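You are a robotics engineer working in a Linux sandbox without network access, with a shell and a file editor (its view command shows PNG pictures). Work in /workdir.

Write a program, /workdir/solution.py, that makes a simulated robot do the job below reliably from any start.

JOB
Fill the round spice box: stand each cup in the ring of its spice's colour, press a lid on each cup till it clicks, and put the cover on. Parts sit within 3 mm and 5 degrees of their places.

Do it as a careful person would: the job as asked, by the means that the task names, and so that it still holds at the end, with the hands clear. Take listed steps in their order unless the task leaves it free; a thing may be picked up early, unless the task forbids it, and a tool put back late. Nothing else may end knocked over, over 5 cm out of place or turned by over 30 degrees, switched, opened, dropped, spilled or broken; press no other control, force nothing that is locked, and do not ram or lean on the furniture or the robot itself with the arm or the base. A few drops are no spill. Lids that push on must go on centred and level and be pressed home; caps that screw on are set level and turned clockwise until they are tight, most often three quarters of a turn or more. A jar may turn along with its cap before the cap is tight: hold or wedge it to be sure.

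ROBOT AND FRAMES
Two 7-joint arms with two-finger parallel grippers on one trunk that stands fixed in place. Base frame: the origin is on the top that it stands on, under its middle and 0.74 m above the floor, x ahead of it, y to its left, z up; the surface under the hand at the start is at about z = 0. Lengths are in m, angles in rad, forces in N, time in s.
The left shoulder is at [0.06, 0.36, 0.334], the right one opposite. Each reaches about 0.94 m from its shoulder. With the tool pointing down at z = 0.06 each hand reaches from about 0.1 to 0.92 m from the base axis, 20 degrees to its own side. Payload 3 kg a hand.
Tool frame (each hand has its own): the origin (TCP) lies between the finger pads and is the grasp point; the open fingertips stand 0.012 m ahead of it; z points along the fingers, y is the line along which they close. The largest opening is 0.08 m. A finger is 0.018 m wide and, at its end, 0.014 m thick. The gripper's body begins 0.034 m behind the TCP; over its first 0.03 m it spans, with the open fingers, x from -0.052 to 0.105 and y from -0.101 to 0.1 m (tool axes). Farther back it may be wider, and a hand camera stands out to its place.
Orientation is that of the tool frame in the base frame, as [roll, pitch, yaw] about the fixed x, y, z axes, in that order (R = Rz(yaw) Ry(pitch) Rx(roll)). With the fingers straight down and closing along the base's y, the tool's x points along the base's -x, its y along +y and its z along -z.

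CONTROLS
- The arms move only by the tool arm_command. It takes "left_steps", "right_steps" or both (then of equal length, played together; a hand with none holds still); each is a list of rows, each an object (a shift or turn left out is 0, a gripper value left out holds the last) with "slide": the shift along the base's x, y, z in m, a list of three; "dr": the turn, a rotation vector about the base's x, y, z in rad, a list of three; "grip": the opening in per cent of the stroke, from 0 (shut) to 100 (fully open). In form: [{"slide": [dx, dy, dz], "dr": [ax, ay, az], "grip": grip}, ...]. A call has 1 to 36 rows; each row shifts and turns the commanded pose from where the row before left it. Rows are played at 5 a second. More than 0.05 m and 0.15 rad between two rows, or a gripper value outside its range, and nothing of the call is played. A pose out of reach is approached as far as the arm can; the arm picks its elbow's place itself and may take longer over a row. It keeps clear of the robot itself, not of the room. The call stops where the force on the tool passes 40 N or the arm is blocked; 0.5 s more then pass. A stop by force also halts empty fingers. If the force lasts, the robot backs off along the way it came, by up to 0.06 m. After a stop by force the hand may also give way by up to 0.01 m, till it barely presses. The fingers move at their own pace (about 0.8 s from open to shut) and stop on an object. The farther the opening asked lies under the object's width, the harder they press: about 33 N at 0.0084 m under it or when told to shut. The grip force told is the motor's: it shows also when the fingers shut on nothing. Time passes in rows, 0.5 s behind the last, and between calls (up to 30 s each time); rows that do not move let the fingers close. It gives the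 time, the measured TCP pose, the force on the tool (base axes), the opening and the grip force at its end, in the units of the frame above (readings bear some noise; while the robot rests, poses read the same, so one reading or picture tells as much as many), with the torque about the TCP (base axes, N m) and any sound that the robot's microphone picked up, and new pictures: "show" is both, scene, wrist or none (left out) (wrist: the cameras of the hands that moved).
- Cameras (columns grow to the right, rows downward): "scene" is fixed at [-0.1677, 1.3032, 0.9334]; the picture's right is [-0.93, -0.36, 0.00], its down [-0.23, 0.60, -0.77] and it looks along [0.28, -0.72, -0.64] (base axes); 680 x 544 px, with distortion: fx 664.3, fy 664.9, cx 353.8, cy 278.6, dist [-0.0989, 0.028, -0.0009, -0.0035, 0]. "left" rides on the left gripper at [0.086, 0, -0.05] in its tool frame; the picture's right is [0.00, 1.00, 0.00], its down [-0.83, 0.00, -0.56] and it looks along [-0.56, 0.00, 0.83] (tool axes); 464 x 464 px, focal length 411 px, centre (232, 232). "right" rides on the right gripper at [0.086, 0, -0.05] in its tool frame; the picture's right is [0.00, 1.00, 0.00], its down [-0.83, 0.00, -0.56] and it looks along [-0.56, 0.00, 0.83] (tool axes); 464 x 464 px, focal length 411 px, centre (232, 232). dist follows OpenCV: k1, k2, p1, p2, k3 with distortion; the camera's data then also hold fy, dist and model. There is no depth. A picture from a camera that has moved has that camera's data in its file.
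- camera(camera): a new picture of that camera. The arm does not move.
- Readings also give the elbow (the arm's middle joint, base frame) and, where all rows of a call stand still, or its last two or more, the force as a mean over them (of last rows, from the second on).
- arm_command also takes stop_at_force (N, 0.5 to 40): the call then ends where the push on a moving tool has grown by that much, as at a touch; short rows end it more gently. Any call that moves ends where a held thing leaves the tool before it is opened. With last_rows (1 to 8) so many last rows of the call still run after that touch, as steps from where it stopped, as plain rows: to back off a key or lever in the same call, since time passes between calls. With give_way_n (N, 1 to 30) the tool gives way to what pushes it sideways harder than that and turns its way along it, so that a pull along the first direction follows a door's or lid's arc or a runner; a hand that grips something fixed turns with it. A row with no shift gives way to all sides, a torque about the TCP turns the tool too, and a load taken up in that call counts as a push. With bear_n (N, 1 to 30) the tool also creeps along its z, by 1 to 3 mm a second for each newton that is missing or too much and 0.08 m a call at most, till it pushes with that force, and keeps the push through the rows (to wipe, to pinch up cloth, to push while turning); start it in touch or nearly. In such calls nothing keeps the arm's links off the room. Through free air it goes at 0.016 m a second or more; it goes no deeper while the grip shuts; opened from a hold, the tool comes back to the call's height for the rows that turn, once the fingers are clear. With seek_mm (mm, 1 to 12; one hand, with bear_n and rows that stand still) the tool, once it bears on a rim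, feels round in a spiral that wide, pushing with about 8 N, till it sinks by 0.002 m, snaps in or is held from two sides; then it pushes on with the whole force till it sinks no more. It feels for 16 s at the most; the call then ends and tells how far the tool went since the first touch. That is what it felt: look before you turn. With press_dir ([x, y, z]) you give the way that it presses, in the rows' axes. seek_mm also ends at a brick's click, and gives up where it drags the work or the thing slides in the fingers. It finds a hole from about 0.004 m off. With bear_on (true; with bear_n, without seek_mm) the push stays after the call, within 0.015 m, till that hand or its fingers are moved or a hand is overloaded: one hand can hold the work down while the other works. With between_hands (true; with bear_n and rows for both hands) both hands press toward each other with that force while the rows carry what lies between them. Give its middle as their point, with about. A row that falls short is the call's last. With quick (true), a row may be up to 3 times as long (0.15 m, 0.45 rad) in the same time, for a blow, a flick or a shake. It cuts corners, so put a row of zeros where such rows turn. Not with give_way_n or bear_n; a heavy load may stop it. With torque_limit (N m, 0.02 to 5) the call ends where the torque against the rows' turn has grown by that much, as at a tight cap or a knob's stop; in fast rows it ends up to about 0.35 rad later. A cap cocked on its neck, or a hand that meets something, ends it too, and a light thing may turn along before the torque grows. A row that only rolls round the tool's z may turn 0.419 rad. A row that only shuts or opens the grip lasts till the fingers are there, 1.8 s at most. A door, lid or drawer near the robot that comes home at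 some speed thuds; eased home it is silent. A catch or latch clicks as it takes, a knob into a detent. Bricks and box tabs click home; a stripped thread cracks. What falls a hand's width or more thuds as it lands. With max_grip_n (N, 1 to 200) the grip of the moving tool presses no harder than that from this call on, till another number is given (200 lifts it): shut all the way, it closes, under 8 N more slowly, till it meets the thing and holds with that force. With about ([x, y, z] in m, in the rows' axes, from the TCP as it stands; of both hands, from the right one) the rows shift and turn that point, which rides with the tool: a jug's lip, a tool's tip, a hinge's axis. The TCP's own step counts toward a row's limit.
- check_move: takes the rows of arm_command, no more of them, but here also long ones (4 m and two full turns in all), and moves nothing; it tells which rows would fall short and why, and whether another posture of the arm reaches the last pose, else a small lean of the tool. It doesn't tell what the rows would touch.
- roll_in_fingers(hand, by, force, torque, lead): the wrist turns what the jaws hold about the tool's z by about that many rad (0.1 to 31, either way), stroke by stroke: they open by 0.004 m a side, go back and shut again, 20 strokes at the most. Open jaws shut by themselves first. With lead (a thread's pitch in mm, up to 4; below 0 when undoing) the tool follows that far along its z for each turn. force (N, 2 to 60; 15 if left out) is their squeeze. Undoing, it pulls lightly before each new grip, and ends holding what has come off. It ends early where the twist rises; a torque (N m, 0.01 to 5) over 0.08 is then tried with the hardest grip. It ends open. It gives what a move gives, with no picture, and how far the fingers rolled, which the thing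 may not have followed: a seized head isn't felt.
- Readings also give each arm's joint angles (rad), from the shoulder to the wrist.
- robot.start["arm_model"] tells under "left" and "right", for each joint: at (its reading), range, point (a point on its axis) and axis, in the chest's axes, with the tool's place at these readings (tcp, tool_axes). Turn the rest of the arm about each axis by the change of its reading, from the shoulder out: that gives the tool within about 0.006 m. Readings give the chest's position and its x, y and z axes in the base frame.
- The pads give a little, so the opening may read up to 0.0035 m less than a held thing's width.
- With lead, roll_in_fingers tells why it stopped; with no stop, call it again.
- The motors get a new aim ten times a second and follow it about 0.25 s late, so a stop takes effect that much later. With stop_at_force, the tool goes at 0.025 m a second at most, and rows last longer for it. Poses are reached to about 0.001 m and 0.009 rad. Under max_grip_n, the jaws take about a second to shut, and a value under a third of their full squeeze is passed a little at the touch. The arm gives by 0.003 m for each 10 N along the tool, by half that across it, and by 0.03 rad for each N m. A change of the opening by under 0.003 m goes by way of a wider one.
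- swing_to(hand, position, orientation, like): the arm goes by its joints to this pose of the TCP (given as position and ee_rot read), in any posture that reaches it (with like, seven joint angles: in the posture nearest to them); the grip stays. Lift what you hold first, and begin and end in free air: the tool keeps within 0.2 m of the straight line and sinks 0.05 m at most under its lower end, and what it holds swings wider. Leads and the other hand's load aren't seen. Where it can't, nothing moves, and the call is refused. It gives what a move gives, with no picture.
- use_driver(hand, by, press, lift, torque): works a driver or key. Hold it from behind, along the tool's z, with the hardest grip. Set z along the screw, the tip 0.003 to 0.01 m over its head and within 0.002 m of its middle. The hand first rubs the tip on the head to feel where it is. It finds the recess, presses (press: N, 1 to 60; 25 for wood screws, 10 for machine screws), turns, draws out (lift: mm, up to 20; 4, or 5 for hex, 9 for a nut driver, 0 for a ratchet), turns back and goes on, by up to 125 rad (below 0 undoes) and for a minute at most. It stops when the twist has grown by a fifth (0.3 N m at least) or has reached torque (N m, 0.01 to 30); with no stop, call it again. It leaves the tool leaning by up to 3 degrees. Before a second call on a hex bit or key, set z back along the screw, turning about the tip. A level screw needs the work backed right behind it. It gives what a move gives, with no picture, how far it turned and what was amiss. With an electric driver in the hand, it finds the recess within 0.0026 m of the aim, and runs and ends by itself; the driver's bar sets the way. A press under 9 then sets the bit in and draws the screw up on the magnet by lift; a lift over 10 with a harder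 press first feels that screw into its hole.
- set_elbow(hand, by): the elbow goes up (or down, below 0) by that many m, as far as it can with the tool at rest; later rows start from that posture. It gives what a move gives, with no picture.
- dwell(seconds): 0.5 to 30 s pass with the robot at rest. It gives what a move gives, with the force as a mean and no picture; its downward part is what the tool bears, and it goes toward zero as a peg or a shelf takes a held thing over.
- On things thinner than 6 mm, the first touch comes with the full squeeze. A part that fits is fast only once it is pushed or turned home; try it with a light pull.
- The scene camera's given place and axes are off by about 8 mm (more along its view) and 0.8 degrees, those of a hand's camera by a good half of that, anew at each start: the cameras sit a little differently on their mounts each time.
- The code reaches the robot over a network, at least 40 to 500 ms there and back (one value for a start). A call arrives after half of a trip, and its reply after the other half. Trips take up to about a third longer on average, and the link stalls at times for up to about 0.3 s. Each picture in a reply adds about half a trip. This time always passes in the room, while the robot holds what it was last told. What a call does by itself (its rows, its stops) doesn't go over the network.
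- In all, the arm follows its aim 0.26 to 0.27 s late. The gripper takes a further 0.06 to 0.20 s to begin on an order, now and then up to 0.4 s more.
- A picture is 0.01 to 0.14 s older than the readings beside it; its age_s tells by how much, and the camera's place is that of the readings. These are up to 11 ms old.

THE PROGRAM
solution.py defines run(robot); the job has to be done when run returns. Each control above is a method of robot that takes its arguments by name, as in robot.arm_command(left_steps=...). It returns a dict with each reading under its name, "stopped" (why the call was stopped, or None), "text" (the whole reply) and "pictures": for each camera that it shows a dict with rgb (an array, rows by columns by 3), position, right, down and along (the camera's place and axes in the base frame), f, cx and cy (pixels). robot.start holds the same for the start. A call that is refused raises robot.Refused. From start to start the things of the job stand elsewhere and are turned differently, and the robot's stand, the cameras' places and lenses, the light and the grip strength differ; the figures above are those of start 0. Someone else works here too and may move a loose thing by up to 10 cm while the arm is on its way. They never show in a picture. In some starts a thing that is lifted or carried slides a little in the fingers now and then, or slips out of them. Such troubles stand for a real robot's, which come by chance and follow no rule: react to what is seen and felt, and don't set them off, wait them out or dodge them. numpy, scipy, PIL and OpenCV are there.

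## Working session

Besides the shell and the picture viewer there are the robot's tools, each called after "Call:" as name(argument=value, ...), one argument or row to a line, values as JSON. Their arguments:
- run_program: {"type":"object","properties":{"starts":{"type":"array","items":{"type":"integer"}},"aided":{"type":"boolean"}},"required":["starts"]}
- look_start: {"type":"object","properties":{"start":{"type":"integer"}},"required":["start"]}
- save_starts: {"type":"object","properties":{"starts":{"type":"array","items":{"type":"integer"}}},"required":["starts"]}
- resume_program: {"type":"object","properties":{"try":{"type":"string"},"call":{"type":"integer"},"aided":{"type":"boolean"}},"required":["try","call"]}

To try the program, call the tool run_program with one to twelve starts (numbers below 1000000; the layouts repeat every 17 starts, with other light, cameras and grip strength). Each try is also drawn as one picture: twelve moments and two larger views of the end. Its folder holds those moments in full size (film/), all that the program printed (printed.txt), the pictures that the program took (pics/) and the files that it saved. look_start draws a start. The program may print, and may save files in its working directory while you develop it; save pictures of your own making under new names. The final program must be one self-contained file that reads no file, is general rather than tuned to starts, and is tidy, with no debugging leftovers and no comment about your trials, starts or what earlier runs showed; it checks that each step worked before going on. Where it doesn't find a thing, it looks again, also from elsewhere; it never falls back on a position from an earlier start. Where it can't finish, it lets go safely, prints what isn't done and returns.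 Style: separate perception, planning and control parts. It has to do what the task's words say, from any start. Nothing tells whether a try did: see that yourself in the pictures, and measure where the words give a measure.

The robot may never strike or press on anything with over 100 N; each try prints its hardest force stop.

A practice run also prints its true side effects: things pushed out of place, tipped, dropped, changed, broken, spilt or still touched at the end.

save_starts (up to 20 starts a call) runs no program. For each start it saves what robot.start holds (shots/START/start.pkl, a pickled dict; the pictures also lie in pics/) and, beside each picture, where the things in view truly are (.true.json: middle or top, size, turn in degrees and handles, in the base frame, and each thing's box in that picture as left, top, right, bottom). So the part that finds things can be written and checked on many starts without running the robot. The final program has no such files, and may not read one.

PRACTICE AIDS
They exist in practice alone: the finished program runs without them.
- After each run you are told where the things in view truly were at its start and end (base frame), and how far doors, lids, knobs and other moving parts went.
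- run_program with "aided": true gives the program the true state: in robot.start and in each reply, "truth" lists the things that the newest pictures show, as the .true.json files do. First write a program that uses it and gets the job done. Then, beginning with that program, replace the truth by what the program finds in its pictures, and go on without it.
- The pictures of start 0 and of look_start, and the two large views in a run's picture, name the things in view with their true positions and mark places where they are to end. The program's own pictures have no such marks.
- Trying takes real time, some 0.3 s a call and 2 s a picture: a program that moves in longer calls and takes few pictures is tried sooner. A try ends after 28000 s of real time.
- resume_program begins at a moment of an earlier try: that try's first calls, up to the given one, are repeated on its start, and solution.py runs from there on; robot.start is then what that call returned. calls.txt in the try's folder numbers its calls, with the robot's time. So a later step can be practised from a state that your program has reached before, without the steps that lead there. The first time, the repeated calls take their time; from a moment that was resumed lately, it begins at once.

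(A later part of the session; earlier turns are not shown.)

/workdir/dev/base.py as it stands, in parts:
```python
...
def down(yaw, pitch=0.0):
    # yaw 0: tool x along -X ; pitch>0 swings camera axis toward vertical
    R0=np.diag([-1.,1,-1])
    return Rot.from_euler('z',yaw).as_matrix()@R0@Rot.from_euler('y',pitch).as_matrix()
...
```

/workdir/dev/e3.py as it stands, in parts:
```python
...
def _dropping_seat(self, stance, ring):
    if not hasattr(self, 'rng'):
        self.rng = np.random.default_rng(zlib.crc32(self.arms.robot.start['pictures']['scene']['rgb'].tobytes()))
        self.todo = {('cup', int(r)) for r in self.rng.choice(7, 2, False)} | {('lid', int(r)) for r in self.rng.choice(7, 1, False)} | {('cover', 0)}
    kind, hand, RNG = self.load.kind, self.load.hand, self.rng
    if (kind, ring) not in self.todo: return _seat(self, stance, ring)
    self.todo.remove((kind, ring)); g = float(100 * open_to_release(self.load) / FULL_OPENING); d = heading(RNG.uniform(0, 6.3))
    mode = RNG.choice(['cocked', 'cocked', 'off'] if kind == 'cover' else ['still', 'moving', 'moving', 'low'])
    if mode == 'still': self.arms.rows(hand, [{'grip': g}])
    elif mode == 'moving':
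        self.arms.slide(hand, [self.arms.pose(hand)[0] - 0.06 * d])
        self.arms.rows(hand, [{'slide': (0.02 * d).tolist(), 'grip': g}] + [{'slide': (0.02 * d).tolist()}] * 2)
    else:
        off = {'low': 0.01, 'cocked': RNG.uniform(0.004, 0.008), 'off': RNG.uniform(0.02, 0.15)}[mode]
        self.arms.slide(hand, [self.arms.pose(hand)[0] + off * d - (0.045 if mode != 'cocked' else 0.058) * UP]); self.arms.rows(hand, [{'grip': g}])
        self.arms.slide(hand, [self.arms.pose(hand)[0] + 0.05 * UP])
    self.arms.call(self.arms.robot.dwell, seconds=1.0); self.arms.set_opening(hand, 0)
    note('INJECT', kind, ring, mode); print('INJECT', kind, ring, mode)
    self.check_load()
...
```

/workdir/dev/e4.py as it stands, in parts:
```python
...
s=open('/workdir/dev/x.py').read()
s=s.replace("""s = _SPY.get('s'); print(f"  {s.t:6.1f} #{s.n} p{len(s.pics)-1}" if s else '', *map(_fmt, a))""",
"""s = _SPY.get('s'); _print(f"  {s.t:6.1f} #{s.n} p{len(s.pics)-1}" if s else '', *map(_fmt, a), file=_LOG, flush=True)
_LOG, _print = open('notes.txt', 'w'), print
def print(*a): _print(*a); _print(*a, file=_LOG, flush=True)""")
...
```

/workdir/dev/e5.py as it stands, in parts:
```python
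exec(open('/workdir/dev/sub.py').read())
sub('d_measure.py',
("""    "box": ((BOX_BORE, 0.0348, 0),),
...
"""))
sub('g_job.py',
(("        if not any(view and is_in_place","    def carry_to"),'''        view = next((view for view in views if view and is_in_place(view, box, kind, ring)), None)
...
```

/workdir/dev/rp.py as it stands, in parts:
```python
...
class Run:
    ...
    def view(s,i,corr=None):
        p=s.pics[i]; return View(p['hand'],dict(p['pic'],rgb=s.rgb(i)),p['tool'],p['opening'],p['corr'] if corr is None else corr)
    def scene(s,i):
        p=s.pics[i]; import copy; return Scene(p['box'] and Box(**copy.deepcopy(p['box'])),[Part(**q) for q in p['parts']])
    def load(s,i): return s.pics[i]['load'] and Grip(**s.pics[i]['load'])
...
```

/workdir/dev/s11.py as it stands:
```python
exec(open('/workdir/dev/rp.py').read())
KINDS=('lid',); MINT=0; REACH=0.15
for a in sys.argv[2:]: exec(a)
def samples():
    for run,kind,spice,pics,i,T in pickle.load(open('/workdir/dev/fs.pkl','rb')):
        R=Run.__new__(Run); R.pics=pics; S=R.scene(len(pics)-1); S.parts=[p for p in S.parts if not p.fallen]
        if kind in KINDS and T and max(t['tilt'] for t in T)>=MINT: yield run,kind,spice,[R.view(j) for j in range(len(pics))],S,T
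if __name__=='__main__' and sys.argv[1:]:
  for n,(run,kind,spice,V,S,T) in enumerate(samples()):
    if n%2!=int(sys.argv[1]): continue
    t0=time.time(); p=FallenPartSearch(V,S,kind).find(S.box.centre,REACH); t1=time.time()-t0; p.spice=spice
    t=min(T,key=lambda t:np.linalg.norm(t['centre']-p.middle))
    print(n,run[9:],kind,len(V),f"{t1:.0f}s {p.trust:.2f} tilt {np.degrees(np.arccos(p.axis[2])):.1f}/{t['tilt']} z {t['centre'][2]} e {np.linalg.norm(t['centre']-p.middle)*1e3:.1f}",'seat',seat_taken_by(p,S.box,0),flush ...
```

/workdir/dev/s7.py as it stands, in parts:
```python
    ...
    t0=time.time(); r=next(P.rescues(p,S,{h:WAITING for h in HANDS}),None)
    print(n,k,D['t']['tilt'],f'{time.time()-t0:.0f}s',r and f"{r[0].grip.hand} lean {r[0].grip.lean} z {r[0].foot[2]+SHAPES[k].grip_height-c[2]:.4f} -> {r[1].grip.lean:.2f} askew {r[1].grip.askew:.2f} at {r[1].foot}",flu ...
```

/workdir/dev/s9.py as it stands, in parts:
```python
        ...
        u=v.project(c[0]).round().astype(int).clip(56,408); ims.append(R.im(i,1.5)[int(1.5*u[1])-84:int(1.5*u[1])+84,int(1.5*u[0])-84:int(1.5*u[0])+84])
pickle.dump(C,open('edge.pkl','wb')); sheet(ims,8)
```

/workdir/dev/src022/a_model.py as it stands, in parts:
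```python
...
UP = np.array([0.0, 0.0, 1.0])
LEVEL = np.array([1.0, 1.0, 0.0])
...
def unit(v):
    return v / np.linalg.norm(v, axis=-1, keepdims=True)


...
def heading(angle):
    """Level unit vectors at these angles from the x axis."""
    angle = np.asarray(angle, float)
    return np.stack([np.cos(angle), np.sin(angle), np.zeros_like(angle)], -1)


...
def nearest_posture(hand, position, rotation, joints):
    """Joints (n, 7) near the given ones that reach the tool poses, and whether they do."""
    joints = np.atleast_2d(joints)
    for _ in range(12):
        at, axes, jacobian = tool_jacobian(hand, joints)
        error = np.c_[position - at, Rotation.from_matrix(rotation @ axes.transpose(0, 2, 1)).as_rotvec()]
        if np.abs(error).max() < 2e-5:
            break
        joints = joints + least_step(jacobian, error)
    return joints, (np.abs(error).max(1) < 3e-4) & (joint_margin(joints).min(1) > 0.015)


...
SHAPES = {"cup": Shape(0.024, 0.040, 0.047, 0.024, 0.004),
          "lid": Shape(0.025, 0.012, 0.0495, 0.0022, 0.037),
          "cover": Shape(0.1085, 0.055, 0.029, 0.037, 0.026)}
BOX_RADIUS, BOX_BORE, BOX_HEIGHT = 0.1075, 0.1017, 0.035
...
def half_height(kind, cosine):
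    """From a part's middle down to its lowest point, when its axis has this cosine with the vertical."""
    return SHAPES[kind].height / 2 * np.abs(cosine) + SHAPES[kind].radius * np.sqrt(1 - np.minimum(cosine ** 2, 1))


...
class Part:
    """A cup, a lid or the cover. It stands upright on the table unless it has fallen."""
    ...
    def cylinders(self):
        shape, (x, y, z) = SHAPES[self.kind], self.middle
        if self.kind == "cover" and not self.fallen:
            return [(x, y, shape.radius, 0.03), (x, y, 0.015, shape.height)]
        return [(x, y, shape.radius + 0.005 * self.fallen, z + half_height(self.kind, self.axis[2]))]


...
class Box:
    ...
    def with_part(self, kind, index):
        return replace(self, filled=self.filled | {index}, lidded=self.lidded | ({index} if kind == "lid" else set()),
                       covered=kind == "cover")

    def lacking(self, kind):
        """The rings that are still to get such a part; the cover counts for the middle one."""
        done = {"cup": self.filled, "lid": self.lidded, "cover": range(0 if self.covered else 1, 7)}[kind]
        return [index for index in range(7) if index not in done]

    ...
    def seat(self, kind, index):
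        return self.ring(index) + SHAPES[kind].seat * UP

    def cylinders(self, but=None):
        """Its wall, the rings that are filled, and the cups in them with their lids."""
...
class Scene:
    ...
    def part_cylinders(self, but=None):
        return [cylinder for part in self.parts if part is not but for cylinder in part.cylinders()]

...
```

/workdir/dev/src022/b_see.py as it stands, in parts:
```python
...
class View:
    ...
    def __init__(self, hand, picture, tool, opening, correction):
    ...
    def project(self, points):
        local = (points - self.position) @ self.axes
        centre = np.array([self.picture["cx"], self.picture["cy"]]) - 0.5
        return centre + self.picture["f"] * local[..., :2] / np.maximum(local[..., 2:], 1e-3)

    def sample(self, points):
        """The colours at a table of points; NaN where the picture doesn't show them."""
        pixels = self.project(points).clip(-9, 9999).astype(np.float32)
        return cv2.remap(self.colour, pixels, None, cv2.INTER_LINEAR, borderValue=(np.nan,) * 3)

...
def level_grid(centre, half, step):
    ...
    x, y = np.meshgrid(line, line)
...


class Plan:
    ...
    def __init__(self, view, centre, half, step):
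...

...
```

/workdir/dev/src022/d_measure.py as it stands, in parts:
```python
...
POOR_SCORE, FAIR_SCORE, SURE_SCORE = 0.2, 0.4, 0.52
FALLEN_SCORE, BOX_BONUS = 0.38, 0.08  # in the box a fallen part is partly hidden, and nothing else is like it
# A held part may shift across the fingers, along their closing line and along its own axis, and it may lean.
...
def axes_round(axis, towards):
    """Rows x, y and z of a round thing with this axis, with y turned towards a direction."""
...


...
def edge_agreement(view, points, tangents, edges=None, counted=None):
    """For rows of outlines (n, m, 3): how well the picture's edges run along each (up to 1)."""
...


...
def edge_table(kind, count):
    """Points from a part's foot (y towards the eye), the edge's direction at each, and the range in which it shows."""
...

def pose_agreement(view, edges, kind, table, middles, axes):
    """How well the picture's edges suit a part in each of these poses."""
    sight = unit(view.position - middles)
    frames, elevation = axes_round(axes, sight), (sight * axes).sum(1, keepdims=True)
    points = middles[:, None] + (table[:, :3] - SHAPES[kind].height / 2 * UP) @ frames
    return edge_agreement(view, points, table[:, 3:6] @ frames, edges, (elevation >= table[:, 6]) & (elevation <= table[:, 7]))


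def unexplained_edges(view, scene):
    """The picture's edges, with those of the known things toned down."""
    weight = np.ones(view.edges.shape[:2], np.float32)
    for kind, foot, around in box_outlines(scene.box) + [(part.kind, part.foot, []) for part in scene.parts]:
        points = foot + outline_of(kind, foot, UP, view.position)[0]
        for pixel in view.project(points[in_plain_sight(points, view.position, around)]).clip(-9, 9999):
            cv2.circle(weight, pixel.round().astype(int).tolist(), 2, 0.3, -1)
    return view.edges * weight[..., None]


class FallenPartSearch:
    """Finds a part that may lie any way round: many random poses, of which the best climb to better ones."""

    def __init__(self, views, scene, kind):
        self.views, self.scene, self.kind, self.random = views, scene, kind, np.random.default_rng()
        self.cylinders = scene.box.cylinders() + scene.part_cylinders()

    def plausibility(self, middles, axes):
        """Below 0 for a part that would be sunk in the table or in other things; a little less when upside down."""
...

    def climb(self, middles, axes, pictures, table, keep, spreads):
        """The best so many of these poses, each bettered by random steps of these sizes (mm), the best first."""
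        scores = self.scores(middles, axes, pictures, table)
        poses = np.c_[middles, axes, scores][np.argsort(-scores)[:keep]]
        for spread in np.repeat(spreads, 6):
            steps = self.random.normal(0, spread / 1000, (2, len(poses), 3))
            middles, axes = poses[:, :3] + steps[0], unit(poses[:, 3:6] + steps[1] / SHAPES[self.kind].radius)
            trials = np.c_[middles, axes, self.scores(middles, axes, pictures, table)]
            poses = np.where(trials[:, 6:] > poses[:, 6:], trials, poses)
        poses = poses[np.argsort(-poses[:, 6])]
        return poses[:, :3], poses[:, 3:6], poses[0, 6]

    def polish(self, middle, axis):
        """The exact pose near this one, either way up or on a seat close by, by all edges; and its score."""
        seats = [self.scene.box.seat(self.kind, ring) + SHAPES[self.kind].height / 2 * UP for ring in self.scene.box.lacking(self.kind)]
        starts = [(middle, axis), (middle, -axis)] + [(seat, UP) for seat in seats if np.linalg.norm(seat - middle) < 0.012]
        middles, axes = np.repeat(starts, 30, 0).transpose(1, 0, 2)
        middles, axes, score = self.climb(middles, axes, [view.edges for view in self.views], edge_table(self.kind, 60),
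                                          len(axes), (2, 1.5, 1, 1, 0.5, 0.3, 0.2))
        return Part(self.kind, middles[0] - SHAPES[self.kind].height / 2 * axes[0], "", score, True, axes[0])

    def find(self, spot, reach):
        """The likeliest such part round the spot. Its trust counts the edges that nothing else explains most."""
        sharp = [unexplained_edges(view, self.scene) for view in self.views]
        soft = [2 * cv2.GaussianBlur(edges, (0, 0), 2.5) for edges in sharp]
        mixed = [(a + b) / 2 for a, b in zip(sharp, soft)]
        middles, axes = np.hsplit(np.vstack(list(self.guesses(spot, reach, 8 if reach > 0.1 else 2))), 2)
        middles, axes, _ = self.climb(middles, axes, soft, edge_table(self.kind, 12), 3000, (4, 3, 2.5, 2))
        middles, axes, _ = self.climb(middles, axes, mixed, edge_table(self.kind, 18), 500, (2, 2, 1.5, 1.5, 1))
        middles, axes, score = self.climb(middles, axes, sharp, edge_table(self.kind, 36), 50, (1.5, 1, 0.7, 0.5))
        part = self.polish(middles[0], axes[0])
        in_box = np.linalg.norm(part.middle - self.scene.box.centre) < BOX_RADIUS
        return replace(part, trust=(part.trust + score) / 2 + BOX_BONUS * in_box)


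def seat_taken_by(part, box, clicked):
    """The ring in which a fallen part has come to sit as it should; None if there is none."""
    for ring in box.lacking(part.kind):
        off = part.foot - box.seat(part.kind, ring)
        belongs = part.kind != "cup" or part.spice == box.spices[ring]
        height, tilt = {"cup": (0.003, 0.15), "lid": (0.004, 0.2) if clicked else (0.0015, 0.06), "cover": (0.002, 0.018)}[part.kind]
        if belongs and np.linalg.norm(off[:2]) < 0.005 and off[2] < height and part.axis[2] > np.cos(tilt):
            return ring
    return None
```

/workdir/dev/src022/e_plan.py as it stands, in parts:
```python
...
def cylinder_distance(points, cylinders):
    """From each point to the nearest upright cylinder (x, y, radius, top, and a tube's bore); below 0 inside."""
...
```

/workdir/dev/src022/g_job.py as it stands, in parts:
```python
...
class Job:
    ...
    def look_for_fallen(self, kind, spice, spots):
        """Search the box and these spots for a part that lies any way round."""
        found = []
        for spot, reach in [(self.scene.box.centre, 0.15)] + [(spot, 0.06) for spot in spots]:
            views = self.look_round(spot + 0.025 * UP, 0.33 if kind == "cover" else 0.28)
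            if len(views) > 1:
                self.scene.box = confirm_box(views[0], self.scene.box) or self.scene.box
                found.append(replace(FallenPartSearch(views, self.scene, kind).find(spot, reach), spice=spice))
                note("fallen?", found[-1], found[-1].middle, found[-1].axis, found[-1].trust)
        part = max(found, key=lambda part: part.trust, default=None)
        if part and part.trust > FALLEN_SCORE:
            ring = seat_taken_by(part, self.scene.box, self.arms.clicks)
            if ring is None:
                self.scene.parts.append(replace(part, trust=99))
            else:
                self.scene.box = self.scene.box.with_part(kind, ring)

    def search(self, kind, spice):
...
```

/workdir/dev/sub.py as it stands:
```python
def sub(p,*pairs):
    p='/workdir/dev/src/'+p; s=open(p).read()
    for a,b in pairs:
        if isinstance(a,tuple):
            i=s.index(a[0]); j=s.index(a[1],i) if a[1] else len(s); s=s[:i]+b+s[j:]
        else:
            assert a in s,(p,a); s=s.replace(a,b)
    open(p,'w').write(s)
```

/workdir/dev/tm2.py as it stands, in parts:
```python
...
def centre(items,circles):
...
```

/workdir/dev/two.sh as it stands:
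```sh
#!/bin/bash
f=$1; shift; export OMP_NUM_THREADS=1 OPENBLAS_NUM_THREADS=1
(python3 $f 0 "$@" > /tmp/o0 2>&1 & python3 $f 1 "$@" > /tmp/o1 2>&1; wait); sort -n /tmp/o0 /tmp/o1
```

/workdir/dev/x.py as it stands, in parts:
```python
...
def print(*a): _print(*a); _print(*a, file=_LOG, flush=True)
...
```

```bash
cd /workdir/dev; cat > /tmp/ed.py <<'EOF'
exec(open('/workdir/dev/sub.py').read())
sub('d_measure.py',
(('def pose_agreement(','def unexplained_edges('),''),
(('    def __init__(self, views, scene, kind):','    def climb('),'''    def __init__(self, views, scene, kind, spot, reach):
        self.views, self.scene, self.kind, self.spot, self.reach = views, scene, kind, spot * LEVEL, reach
        self.cylinders, self.random = scene.box.cylinders() + scene.part_cylinders(), np.random.default_rng()
        self.grid = level_grid(self.spot, reach + 0.12, 0.001)
        self.relief = 0.003 * sum(cylinder_distance(self.grid + z * UP, self.cylinders) < -0.002 for z in np.arange(0, 0.05, 0.003))
        self.horizons = [self.horizon(view) for view in views]

    def ground(self, points):
        """The height of the known things under these points."""
        cells = ((points - self.grid[0, 0]) / 0.001).astype(int).clip(0, len(self.grid) - 1)
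        return self.relief[cells[..., 1], cells[..., 0]]

    def horizon(self, view):
        """For each pixel the height under which the known things hide what lies on its ray."""
        rays = view.rays()
        heights = np.zeros(rays.shape[:2], np.float32)
        for z in np.arange(0, 0.05, 0.003):
            heights[self.ground(view.position + rays * (z - view.position[2]) / rays[..., 2:]) > z + 0.002] = z
        return heights

    def plausibility(self, middles, axes):
        """Below 0 for a part that would be sunk in the table or in other things; a little less when upside down."""
        solid = {"cup": 0.018, "lid": -0.004, "cover": 0.0}[self.kind]
        sunk = np.maximum(half_height(self.kind, axes[:, 2]) - middles[:, 2], solid - cylinder_distance(middles, self.cylinders))
        return 0.05 * np.minimum(axes[:, 2], 0) - 100 * np.clip(sunk - 0.002, 0, None)

    def agreement(self, middles, axes, view, edges, horizon, table):
        """How well one picture's edges suit a part in each of these poses; hidden edges count less against it."""
        sight = unit(view.position - middles)
        frames, elevation = axes_round(axes, sight), (sight * axes).sum(1, keepdims=True)
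        points = middles[:, None] + (table[:, :3] - SHAPES[self.kind].height / 2 * UP) @ frames
        facing = (elevation >= table[:, 6]) & (elevation <= table[:, 7])
        shown = facing & (points[..., 2] >= cv2.remap(horizon, np.float32(view.project(points)).clip(-9, 9999), None, cv2.INTER_NEAREST))
        agreement = edge_agreement(view, points, table[:, 3:6] @ frames, edges, shown + 1e-6)
        return agreement * shown.sum(1) / ((1 - HID) * shown.sum(1) + HID * facing.sum(1))

    def scores(self, middles, axes, pictures, table):
        batches = np.array_split(np.arange(len(axes)), len(axes) // 1000 + 1)
        return self.plausibility(middles, axes) + np.concatenate([
            np.mean([self.agreement(middles[batch], axes[batch], *picture, table)
                     for picture in zip(self.views, pictures, self.horizons)], 0) for batch in batches])

    def guesses(self, count):
        """Random poses round the spot, each resting on the table or on what stands there."""
        shape = SHAPES[self.kind]
        rim = (shape.radius - 0.002) * heading(np.arange(10) * np.pi / 5)
        top = (0.026 if self.kind == "cover" else shape.height) * UP
        body = np.vstack({"cup": [rim + top, rim, rim / 2], "lid": [rim + top, rim, rim / 2 + top], "cover": [rim + top]}[self.kind])
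        upright = 10 if self.kind == "cover" else self.random.choice([0, 0, 0, 4], (count, 1))
        axes = unit(self.random.normal(0, 1, (count, 3)) + upright * UP)
        middles = self.spot + self.reach * np.sqrt(self.random.random((count, 1))) * heading(self.random.uniform(0, 2 * np.pi, count))
        points = middles[:, None] + (body - shape.height / 2 * UP) @ axes_round(axes, UP)
        resting = np.maximum((self.ground(points) - points[..., 2]).max(1), half_height(self.kind, axes[:, 2]))
        in_box = np.linalg.norm(middles - self.scene.box.centre, axis=1) < BOX_RADIUS + 0.01
        middles[:, 2] = resting + in_box * 0.017 * self.random.random(count) ** 2
        return np.c_[middles, axes][middles[:, 2] < 0.057 + shape.height / 2]

'''),
('    def find(self, spot, reach):','    def find(self):'),
('''np.hsplit(np.vstack(list(self.guesses(spot, reach, 8 if reach > 0.1 else 2))), 2)''','''np.hsplit(np.vstack([self.guesses(100000) for _ in range(NB if self.reach > 0.1 else 2)]), 2)
        middles, axes, _ = self.climb(middles, axes, soft, edge_table(self.kind, 12), K0, S0)'''),
('class FallenPartSearch:','HID, NB, K0, S0 = 0.5, 6, 20000, (4, 3)\nclass FallenPartSearch:'))
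sub('b_see.py',('''    def sample(self, points):''','''    def rays(self):
        """The direction in which each pixel looks."""
        row, column = np.indices(self.colour.shape[:2]) + 0.5
        local = [column - self.picture["cx"], row - self.picture["cy"], np.full(row.shape, self.picture["f"])]
        return np.stack(local, -1) @ self.axes.T

    def sample(self, points):'''))
sub('g_job.py',('FallenPartSearch(views, self.scene, kind).find(spot, reach)','FallenPartSearch(views, self.scene, kind, spot, reach).find()'))
EOF
python3 /tmp/ed.py; sed -i 's/FallenPartSearch(V,S,kind).find(S.box.centre,REACH)/FallenPartSearch(V,S,kind,S.box.centre,REACH).find()/' s11.py; time ./two.sh s11.py "MINT=45" "REACH=0.135"
```

```text
0 1 lid 4 69s 0.45 tilt 100.3/101 z 0.04 e 1.0 seat None
1 11 lid 4 66s 0.59 tilt 60.8/61 z 0.037 e 1.3 seat None
2 13 lid 4 49s 0.47 tilt 83.4/84 z 0.03 e 0.4 seat None
3 2 lid 4 46s 0.41 tilt 64.4/64 z 0.035 e 1.5 seat None
4 2 lid 4 65s 0.60 tilt 0.7/60 z 0.034 e 88.4 seat None
5 4 lid 4 64s 0.38 tilt 1.1/94 z 0.041 e 86.8 seat 3
6 4 lid 4 63s 0.59 tilt 1.3/94 z 0.041 e 61.7 seat None
real	4m7.621s
user	6m53.669s
sys	0m6.939s
```

```bash
cd /workdir/dev; cat > /tmp/ed.py <<'EOF'
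exec(open('/workdir/dev/sub.py').read())
sub('d_measure.py',
('''        self.horizons = [self.horizon(view) for view in views]
''','''        self.horizons = [self.horizon(view) for view in views]
        seated = [Part("lid", scene.box.seat("lid", ring)) for ring in scene.box.lidded]
        self.known = np.array([scene.box.centre - UP] + [part.middle for part in scene.parts + seated])
'''),
('''        return 0.05 * np.minimum(axes[:, 2], 0) - 100 * np.clip(sunk - 0.002, 0, None)''',
'''        sunk = np.maximum(sunk, 0.012 - cdist(middles, self.known).min(1))
        return 0.05 * np.minimum(axes[:, 2], 0) - 100 * np.clip(sunk - 0.002, 0, None)'''))
EOF
python3 /tmp/ed.py; time ./two.sh s11.py "MINT=45" "REACH=0.135"
```

```text
0 1 lid 4 62s 0.48 tilt 100.6/101 z 0.04 e 0.9 seat None
1 11 lid 4 61s 0.56 tilt 61.0/61 z 0.037 e 1.2 seat None
2 13 lid 4 82s 0.49 tilt 83.2/84 z 0.03 e 0.3 seat None
3 2 lid 4 80s 0.46 tilt 64.0/64 z 0.035 e 1.4 seat None
4 2 lid 4 79s 0.45 tilt 58.7/60 z 0.034 e 1.6 seat None
5 4 lid 4 83s 0.38 tilt 0.2/94 z 0.041 e 86.8 seat 3
6 4 lid 4 70s 0.24 tilt 55.1/94 z 0.041 e 139.3 seat None
real	4m54.621s
user	8m7.740s
sys	0m6.633s
```

```bash
cd /workdir/dev; cat > s12.py <<'EOF'
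import sys; sys.argv=sys.argv[:1]
exec(open('/workdir/dev/s11.py').read()); MINT=90
C=pickle.load(open('edge.pkl','rb'))
run,kind,spice,V,S,T=list(samples())[1]; c,a=C[5][2:]; print(run,c,a)
F=FallenPartSearch(V,S,kind,S.box.centre,.135)
oc=F.climb
def cl(m,ax,pics,table,keep,sp):
    d=np.linalg.norm(m-c,axis=1)+0.025*np.linalg.norm(ax-a,axis=1); s=F.scores(m,ax,pics,table) if len(m)<50000 else None; i=np.argsort(d)[:5]
    print(len(m),'near',d[i]*1e3,F.scores(m[i],ax[i],pics,table),'true',F.scores(c[None],a[None],pics,table),'cut',s is not None and np.sort(s)[-min(keep,len(s))],'top',s is not None and s.max(),flush=True)
    return oc(m,ax,pics,table,keep,sp)
F.climb=cl; print(F.find())
EOF
python3 s12.py
```

```text
022_start4 [0.416 0.271 0.04 ] [ 0.435 -0.897 -0.076]
432120 near [ 8.218  8.786 10.003 10.277 11.349] [ 0.156  0.086 -0.019  0.179  0.071] true [0.304] cut False top False
20000 near [ 6.504  7.673  8.218 10.277 15.802] [0.15  0.201 0.156 0.179 0.138] true [0.304] cut 0.2501297509465606 top 0.35376790584185214
3000 near [68.932 69.389 69.69  70.57  70.984] [0.185 0.182 0.171 0.177 0.164] true [0.352] cut 0.2134425253890078 top 0.2797065812181421
500 near [72.105 76.537 77.513 77.769 78.351] [0.154 0.149 0.17  0.18  0.141] true [0.369] cut 0.1972279987669985 top 0.23254044590930512
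60 near [185.465 185.465 185.465 185.465 185.465] [0.237 0.237 0.237 0.237 0.237] true [0.411] cut 0.21403512563386579 top 0.23726478646012084
Part(kind='lid', foot=array([0.548, 0.196, 0.019]), spice='', trust=np.float64(0.24843058032702048), fallen=True, axis=array([ 0.828, -0.014,  0.56 ]))
```

```bash
cd /workdir/dev; cat > /tmp/ed.py <<'EOF'
exec(open('/workdir/dev/sub.py').read())
sub('d_measure.py',
(('    def guesses(self, count):','    def climb('),'''    def resting_height(self, middles, axes):
        """Of the middle of a part that is let down, turned like this, onto the table or what stands there."""
        shape = SHAPES[self.kind]
        rim = (shape.radius - 0.002) * heading(np.arange(10) * np.pi / 5)
        top = (0.026 if self.kind == "cover" else shape.height) * UP
        body = np.vstack({"cup": [rim + top, rim, rim / 2], "lid": [rim + top, rim, rim / 2 + top], "cover": [rim + top]}[self.kind])
        points = middles[:, None] * LEVEL + (body - shape.height / 2 * UP) @ axes_round(axes, UP)
        return np.maximum((self.ground(points) - points[..., 2]).max(1), half_height(self.kind, axes[:, 2]))

    def shaken(self, poses, spread):
        """Poses (middle and axis) after a random step that moves the part's rim by about so much."""
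        steps = self.random.normal(0, spread, (2, len(poses), 3))
        return poses[:, :3] + steps[0], unit(poses[:, 3:6] + steps[1] / SHAPES[self.kind].radius)

    def guesses(self, count):
        """Random poses round the spot that have settled a little, as a fallen part does."""
        upright = 10 if self.kind == "cover" else self.random.choice([0, 0, 0, 4], (count, 1))
        axes = unit(self.random.normal(0, 1, (count, 3)) + upright * UP)
        middles = self.spot + self.reach * np.sqrt(self.random.random((count, 1))) * heading(self.random.uniform(0, 2 * np.pi, count))
        poses = np.c_[middles + UP, axes]
        for _ in range(SETTLE):
            middles, axes = self.shaken(poses, 0.003)
            middles[:, 2] = self.resting_height(middles, axes)
            poses = np.where(middles[:, 2:] < poses[:, 2:3], np.c_[middles, axes], poses)
        in_box = np.linalg.norm(poses[:, :2] - self.scene.box.centre[:2], axis=1) < BOX_RADIUS + 0.01
        poses[:, 2] += in_box * 0.017 * self.random.random(count) ** 3
        return poses[poses[:, 2] < 0.057 + SHAPES[self.kind].height / 2]

'''),
('''            steps = self.random.normal(0, spread / 1000, (2, len(poses), 3))
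            middles, axes = poses[:, :3] + steps[0], unit(poses[:, 3:6] + steps[1] / SHAPES[self.kind].radius)
''','''            middles, axes = self.shaken(poses, spread / 1000)
'''),
('HID, NB, K0, S0 = 0.5, 6, 20000, (4, 3)','HID, NB, K0, S0, SETTLE = 0.5, 3, 15000, (3, 2.5), 12'))
EOF
python3 /tmp/ed.py; python3 s12.py;  time ./two.sh s11.py "MINT=45" "REACH=0.135"
```

```text
022_start4 [0.416 0.271 0.04 ] [ 0.435 -0.897 -0.076]
270677 near [5.495 7.282 7.426 7.783 8.213] [0.097 0.068 0.17  0.058 0.157] true [0.304] cut False top False
15000 near [4.316 4.758 4.858 5.476 7.538] [0.215 0.192 0.207 0.185 0.147] true [0.304] cut 0.23304058923287468 top 0.3672757384729336
3000 near [52.81  65.651 66.455 67.912 68.064] [0.245 0.176 0.181 0.168 0.168] true [0.352] cut 0.21696983475947165 top 0.28230800270630063
500 near [52.198 74.217 76.29  76.42  76.844] [0.23  0.17  0.139 0.163 0.144] true [0.369] cut 0.19749247616298096 top 0.23283413722325366
60 near [2.49 2.49 2.49 2.49 2.49] [0.288 0.288 0.288 0.288 0.288] true [0.411] cut 0.2875257879873956 top 0.3121800681074929
Part(kind='lid', foot=array([0.414, 0.276, 0.041]), spice='', trust=np.float64(0.4260996569467476), fallen=True, axis=array([ 0.438, -0.896, -0.066]))
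0 1 lid 4 77s 0.46 tilt 100.2/101 z 0.04 e 0.8 seat None
1 11 lid 4 75s 0.60 tilt 60.9/61 z 0.037 e 1.4 seat None
2 13 lid 4 75s 0.49 tilt 83.3/84 z 0.03 e 0.3 seat None
3 2 lid 4 72s 0.44 tilt 63.6/64 z 0.035 e 1.6 seat None
4 2 lid 4 70s 0.46 tilt 59.4/60 z 0.034 e 1.7 seat None
5 4 lid 4 71s 0.25 tilt 55.2/94 z 0.041 e 145.2 seat None
6 4 lid 4 56s 0.45 tilt 93.1/94 z 0.041 e 0.9 seat None
real	4m38.917s
user	7m33.651s
sys	0m31.289s
```

```bash
cd /workdir/dev; timeout 570 ./two.sh s11.py "KINDS=('cover',)" "REACH=0.15"
```

```text
0 10 cover 4 38s 0.64 tilt 6.3/6 z 0.058 e 1.4 seat None
1 3 cover 4 40s 0.71 tilt 10.5/11 z 0.059 e 0.7 seat None
2 6 cover 4 38s 0.54 tilt 14.0/14 z 0.053 e 0.7 seat None
3 6 cover 4 41s 0.72 tilt 0.3/0 z 0.054 e 0.7 seat 0
4 7 cover 4 40s 0.46 tilt 15.5/15 z 0.055 e 1.4 seat None
5 7 cover 4 42s 0.62 tilt 0.6/0 z 0.054 e 1.1 seat 0
6 8 cover 4 46s 0.71 tilt 11.7/12 z 0.057 e 0.5 seat None
```

```bash
cd /workdir/dev; ./two.sh s11.py "KINDS=('cup',)" "REACH=0.15" > /tmp/cups.txt; cat /tmp/cups.txt
```

```text
Still running in the background as job /tmp/bash_jobs.1000/172d4e9002e7 (pid 6675).
```

```bash
cat /tmp/cups.txt
```

```text
0 1 cup 4 59s 0.62 tilt 0.4/0 z 0.036 e 0.6 seat None
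1 1 cup 4 61s 0.63 tilt 74.5/74 z 0.032 e 1.4 seat None
2 10 cup 4 67s 0.52 tilt 34.1/31 z 0.033 e 4.0 seat None
3 10 cup 4 64s 0.32 tilt 6.9/180 z 0.02 e 161.4 seat None
4 11 cup 4 68s 0.49 tilt 0.4/0 z 0.036 e 0.9 seat None
5 11 cup 4 65s 0.28 tilt 43.3/180 z 0.02 e 140.9 seat None
6 13 cup 4 61s 0.66 tilt 115.8/116 z 0.032 e 1.1 seat None
7 13 cup 4 59s 0.47 tilt 178.5/180 z 0.024 e 0.9 seat None
8 13 cup 4 77s 0.37 tilt 179.2/180 z 0.02 e 0.5 seat None
9 13 cup 4 71s 0.62 tilt 32.9/33 z 0.033 e 0.9 seat None
10 2 cup 4 72s 0.54 tilt 0.1/0 z 0.036 e 0.2 seat None
11 2 cup 4 81s 0.65 tilt 0.3/0 z 0.064 e 0.6 seat None
12 3 cup 4 86s 0.59 tilt 26.2/108 z 0.031 e 126.7 seat None
13 3 cup 4 83s 0.49 tilt 109.0/108 z 0.03 e 0.8 seat None
14 4 cup 4 83s 0.52 tilt 0.4/0 z 0.024 e 0.8 seat 2
15 4 cup 4 85s 0.55 tilt 0.9/0 z 0.024 e 0.9 seat 4
16 5 cup 4 66s 0.52 tilt 0.4/0 z 0.036 e 0.9 seat None
17 6 cup 4 67s 0.52 tilt 0.4/0 z 0.024 e 0.6 seat 2
18 6 cup 4 73s 0.61 tilt 23.6/23 z 0.031 e 0.7 seat None
19 7 cup 4 68s 0.48 tilt 34.4/32 z 0.033 e 3.4 seat None
20 7 cup 4 64s 0.54 tilt 116.9/116 z 0.032 e 0.2 seat None
21 8 cup 4 66s 0.39 tilt 0.2/0 z 0.024 e 121.8 seat None
22 8 cup 4 83s 0.51 tilt 0.2/0 z 0.024 e 0.8 seat 2
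23 9 cup 4 84s 0.45 tilt 65.6/65 z 0.033 e 1.1 seat None
```

```bash
cd /workdir/dev; cat > /tmp/ed.py <<'EOF'
exec(open('/workdir/dev/sub.py').read())
sub('d_measure.py',
('HID, NB, K0, S0, SETTLE = 0.5, 3, 15000, (3, 2.5), 12\n',''),
('/ ((1 - HID) * shown.sum(1) + HID * facing.sum(1))','* 2 / (shown.sum(1) + facing.sum(1))'),
('range(SETTLE)','range(12)'),
(('    def polish(','def seat_taken_by('),'''    def polish(self, middle, axis):
        """The exact pose near this one, either way up. Its trust is the mean of its scores by all edges and by new ones."""
        middles, axes = np.repeat([(middle, axis), (middle, -axis)], 30, 0).transpose(1, 0, 2)
        table = edge_table(self.kind, 60)
        middles, axes, score = self.climb(middles, axes, [view.edges for view in self.views], table, 60, (2, 1.5, 1, 1, 0.5, 0.3, 0.2))
        in_box = np.linalg.norm(middles[0] - self.scene.box.centre) < BOX_RADIUS
        trust = (score + self.scores(middles[:1], axes[:1], self.new_edges, table)[0]) / 2 + BOX_BONUS * in_box
        return Part(self.kind, middles[0] - SHAPES[self.kind].height / 2 * axes[0], "", trust, True, axes[0])

    def on_seats(self):
        """The poses that suit the pictures best at the seats near the spot that lack such a part."""
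        seats = [self.scene.box.seat(self.kind, ring) for ring in self.scene.box.lacking(self.kind)]
        return [self.polish(seat + SHAPES[self.kind].height / 2 * UP, UP) for seat in seats if np.linalg.norm(seat - self.spot) < self.reach]

    def find(self):
        """The likeliest such part round the spot."""
        soft = [2 * cv2.GaussianBlur(edges, (0, 0), 2.5) for edges in self.new_edges]
        mixed = [(a + b) / 2 for a, b in zip(self.new_edges, soft)]
        middles, axes = np.hsplit(np.vstack([self.guesses(100000) for _ in range(3 if self.reach > 0.1 else 1)]), 2)
        for pictures, points, keep, spreads in ((soft, 12, 15000, (3, 2.5)), (soft, 12, 3000, (4, 3, 2.5, 2)),
                                                (mixed, 18, 500, (2, 2, 1.5, 1.5, 1)), (self.new_edges, 36, 50, (1.5, 1, 0.7, 0.5))):
            middles, axes, _ = self.climb(middles, axes, pictures, edge_table(self.kind, points), keep, spreads)
        return max([self.polish(middles[0], axes[0])] + self.on_seats(), key=lambda part: part.trust)


'''),
('''        self.horizons = [self.horizon(view) for view in views]
''','''        self.horizons = [self.horizon(view) for view in views]
        self.new_edges = [unexplained_edges(view, scene) for view in views]
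'''))
EOF
python3 /tmp/ed.py
cat > s13.py <<'EOF'
import sys; part=int(sys.argv[1]); sys.argv=sys.argv[:1]
exec(open('/workdir/dev/s11.py').read()); KINDS=('cup','lid','cover')
for n,(run,kind,spice,V,S,T) in enumerate(samples()):
    if n%2!=part: continue
    t0=time.time(); P=FallenPartSearch(V,S,kind,S.box.centre,.15).on_seats()
    print(n,run[9:],kind,[t['tilt'] for t in T],f"{time.time()-t0:.0f}s",' '.join(f"{p.trust:.2f}"+('*' if min(np.linalg.norm(t['centre']-p.middle) for t in T)<.003 else '')+('S' if seat_taken_by(replace(p,spice=spice),S.box,0) is not None else '') for p in P),flush=True)
EOF
./two.sh s13.py
```

```text
0 1 cup [0] 13s 0.28S 0.27 0.29 0.28
1 1 cup [74] 9s 0.27 0.28
2 1 lid [101] 17s 0.29 0.25 0.33 0.34 0.35 0.31
3 10 cup [31] 14s 0.24 0.26 0.30 0.27 0.26 0.39 0.27
4 10 cup [180] 21s 0.27 0.29 0.27 0.28 0.25 0.27
5 10 lid [33] 22s 0.29 0.30 0.36 0.34S 0.29S 0.31
6 10 cover [6] 10s 0.27
7 11 cup [0] 18s 0.24S 0.24 0.23 0.26 0.29 0.26 0.23
8 11 cup [180] 9s 0.26 0.26 0.26 0.26
9 11 lid [61] 11s 0.27 0.31 0.26 0.25
10 13 cup [116] 9s 0.32S 0.27 0.25
11 13 cup [180] 8s 0.49* 0.25 0.26
12 13 cup [180] 9s 0.25 0.25 0.25
13 13 cup [33] 10s 0.35 0.26
14 13 lid [84] 12s 0.35 0.26 0.36 0.34 0.33 0.32 0.28
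15 2 cup [0] 15s 0.24 0.27 0.27 0.27 0.23 0.25 0.28
16 2 cup [0] 9s 0.22 0.23 0.27
17 2 lid [64] 11s 0.25 0.34
18 2 lid [60] 9s 0.26
19 3 cup [108] 9s 0.38 0.27 0.25 0.27
20 3 cup [108] 9s 0.25 0.25 0.25 0.26
21 3 lid [5] 10s 0.34 0.32 0.34S 0.31 0.29 0.28
22 3 cover [11] 6s 0.24
23 4 cup [0] 9s 0.52*S 0.27 0.28 0.27 0.25
24 4 cup [0] 8s 0.55*S 0.28 0.28
25 4 lid [94] 12s 0.26 0.32 0.36 0.33S 0.30 0.29
26 4 lid [94] 7s 0.29
27 5 cup [0] 13s 0.21S 0.24 0.23 0.25 0.24 0.25 0.24
28 6 cup [0] 11s 0.53*S 0.25 0.28 0.29 0.30
29 6 cup [23] 11s 0.26 0.39* 0.28
30 6 lid [0] 15s 0.35 0.35 0.33S 0.30
31 6 cover [14] 11s 0.20
32 6 cover [0] 10s 0.72*S
33 7 cup [32] 15s 0.30 0.29 0.28 0.29 0.28 0.30 0.29
34 7 cup [116] 16s 0.28 0.30 0.30 0.26 0.29 0.26
35 7 lid [6] 11s 0.25
36 7 cover [15] 10s 0.21
37 7 cover [0] 10s 0.62*S
38 8 cup [0] 14s 0.52*S 0.28 0.29 0.29 0.23 0.29
39 8 cup [0] 15s 0.52*S 0.29 0.29 0.24 0.28
40 8 lid [5] 10s 0.34 0.34
41 8 cover [12] 9s 0.24
42 9 cup [65] 17s 0.24 0.27 0.31 0.30 0.30 0.28 0.30
```

```bash
cd /workdir/dev; cat > /tmp/ed.py <<'EOF'
exec(open('/workdir/dev/sub.py').read())
sub('d_measure.py',
('FALLEN_SCORE, BOX_BONUS = 0.38, 0.08  # in the box a fallen part is partly hidden, and nothing else is like it',
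 'FALLEN_SCORE, SEATED_SCORE = 0.4, 0.45\nBOX_BONUS = 0.08  # in the box a fallen part is partly hidden, and nothing else is like it'),
('''        in_box = np.linalg.norm(middles[0] - self.scene.box.centre) < BOX_RADIUS
        trust = (score + self.scores(middles[:1], axes[:1], self.new_edges, table)[0]) / 2 + BOX_BONUS * in_box
''','''        bonus = BOX_BONUS * (np.linalg.norm(middles[0] - self.scene.box.centre) < BOX_RADIUS) - UPSIDE_DOWN_DOUBT * min(axes[0, 2], 0)
        trust = (score + self.scores(middles[:1], axes[:1], self.new_edges, table)[0]) / 2 + bonus
'''),
('return 0.05 * np.minimum(axes[:, 2], 0) - 100','return UPSIDE_DOWN_DOUBT * np.minimum(axes[:, 2], 0) - 100'),
('BOX_BONUS = 0.08 ','UPSIDE_DOWN_DOUBT = 0.05\nBOX_BONUS = 0.08 '))
sub('g_job.py',
('''            else:
                self.scene.box = self.scene.box.with_part(kind, ring)''','''            elif part.trust > SEATED_SCORE:
                self.scene.box = self.scene.box.with_part(kind, ring)'''),
('[(self.scene.box.centre, 0.15)]','[(self.scene.box.centre, 0.135 if kind == "lid" else 0.15)]'))
EOF
python3 /tmp/ed.py
sed -i "s/self.rng.choice(7, 2, False)} | {('lid', int(r)) for r in self.rng.choice(7, 1, False)}/self.rng.choice(7, 1, False)} | {('lid', int(r)) for r in self.rng.choice(7, 2, False)}/" e3.py; ./build.sh dev/x.py dev/e3.py; timeout 300 ./two.sh s11.py "MINT=100" "REACH=0.135"
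```

```text
2035 solution.py
0 1 lid 4 73s 0.49 tilt 100.5/101 z 0.04 e 0.6 seat None
```

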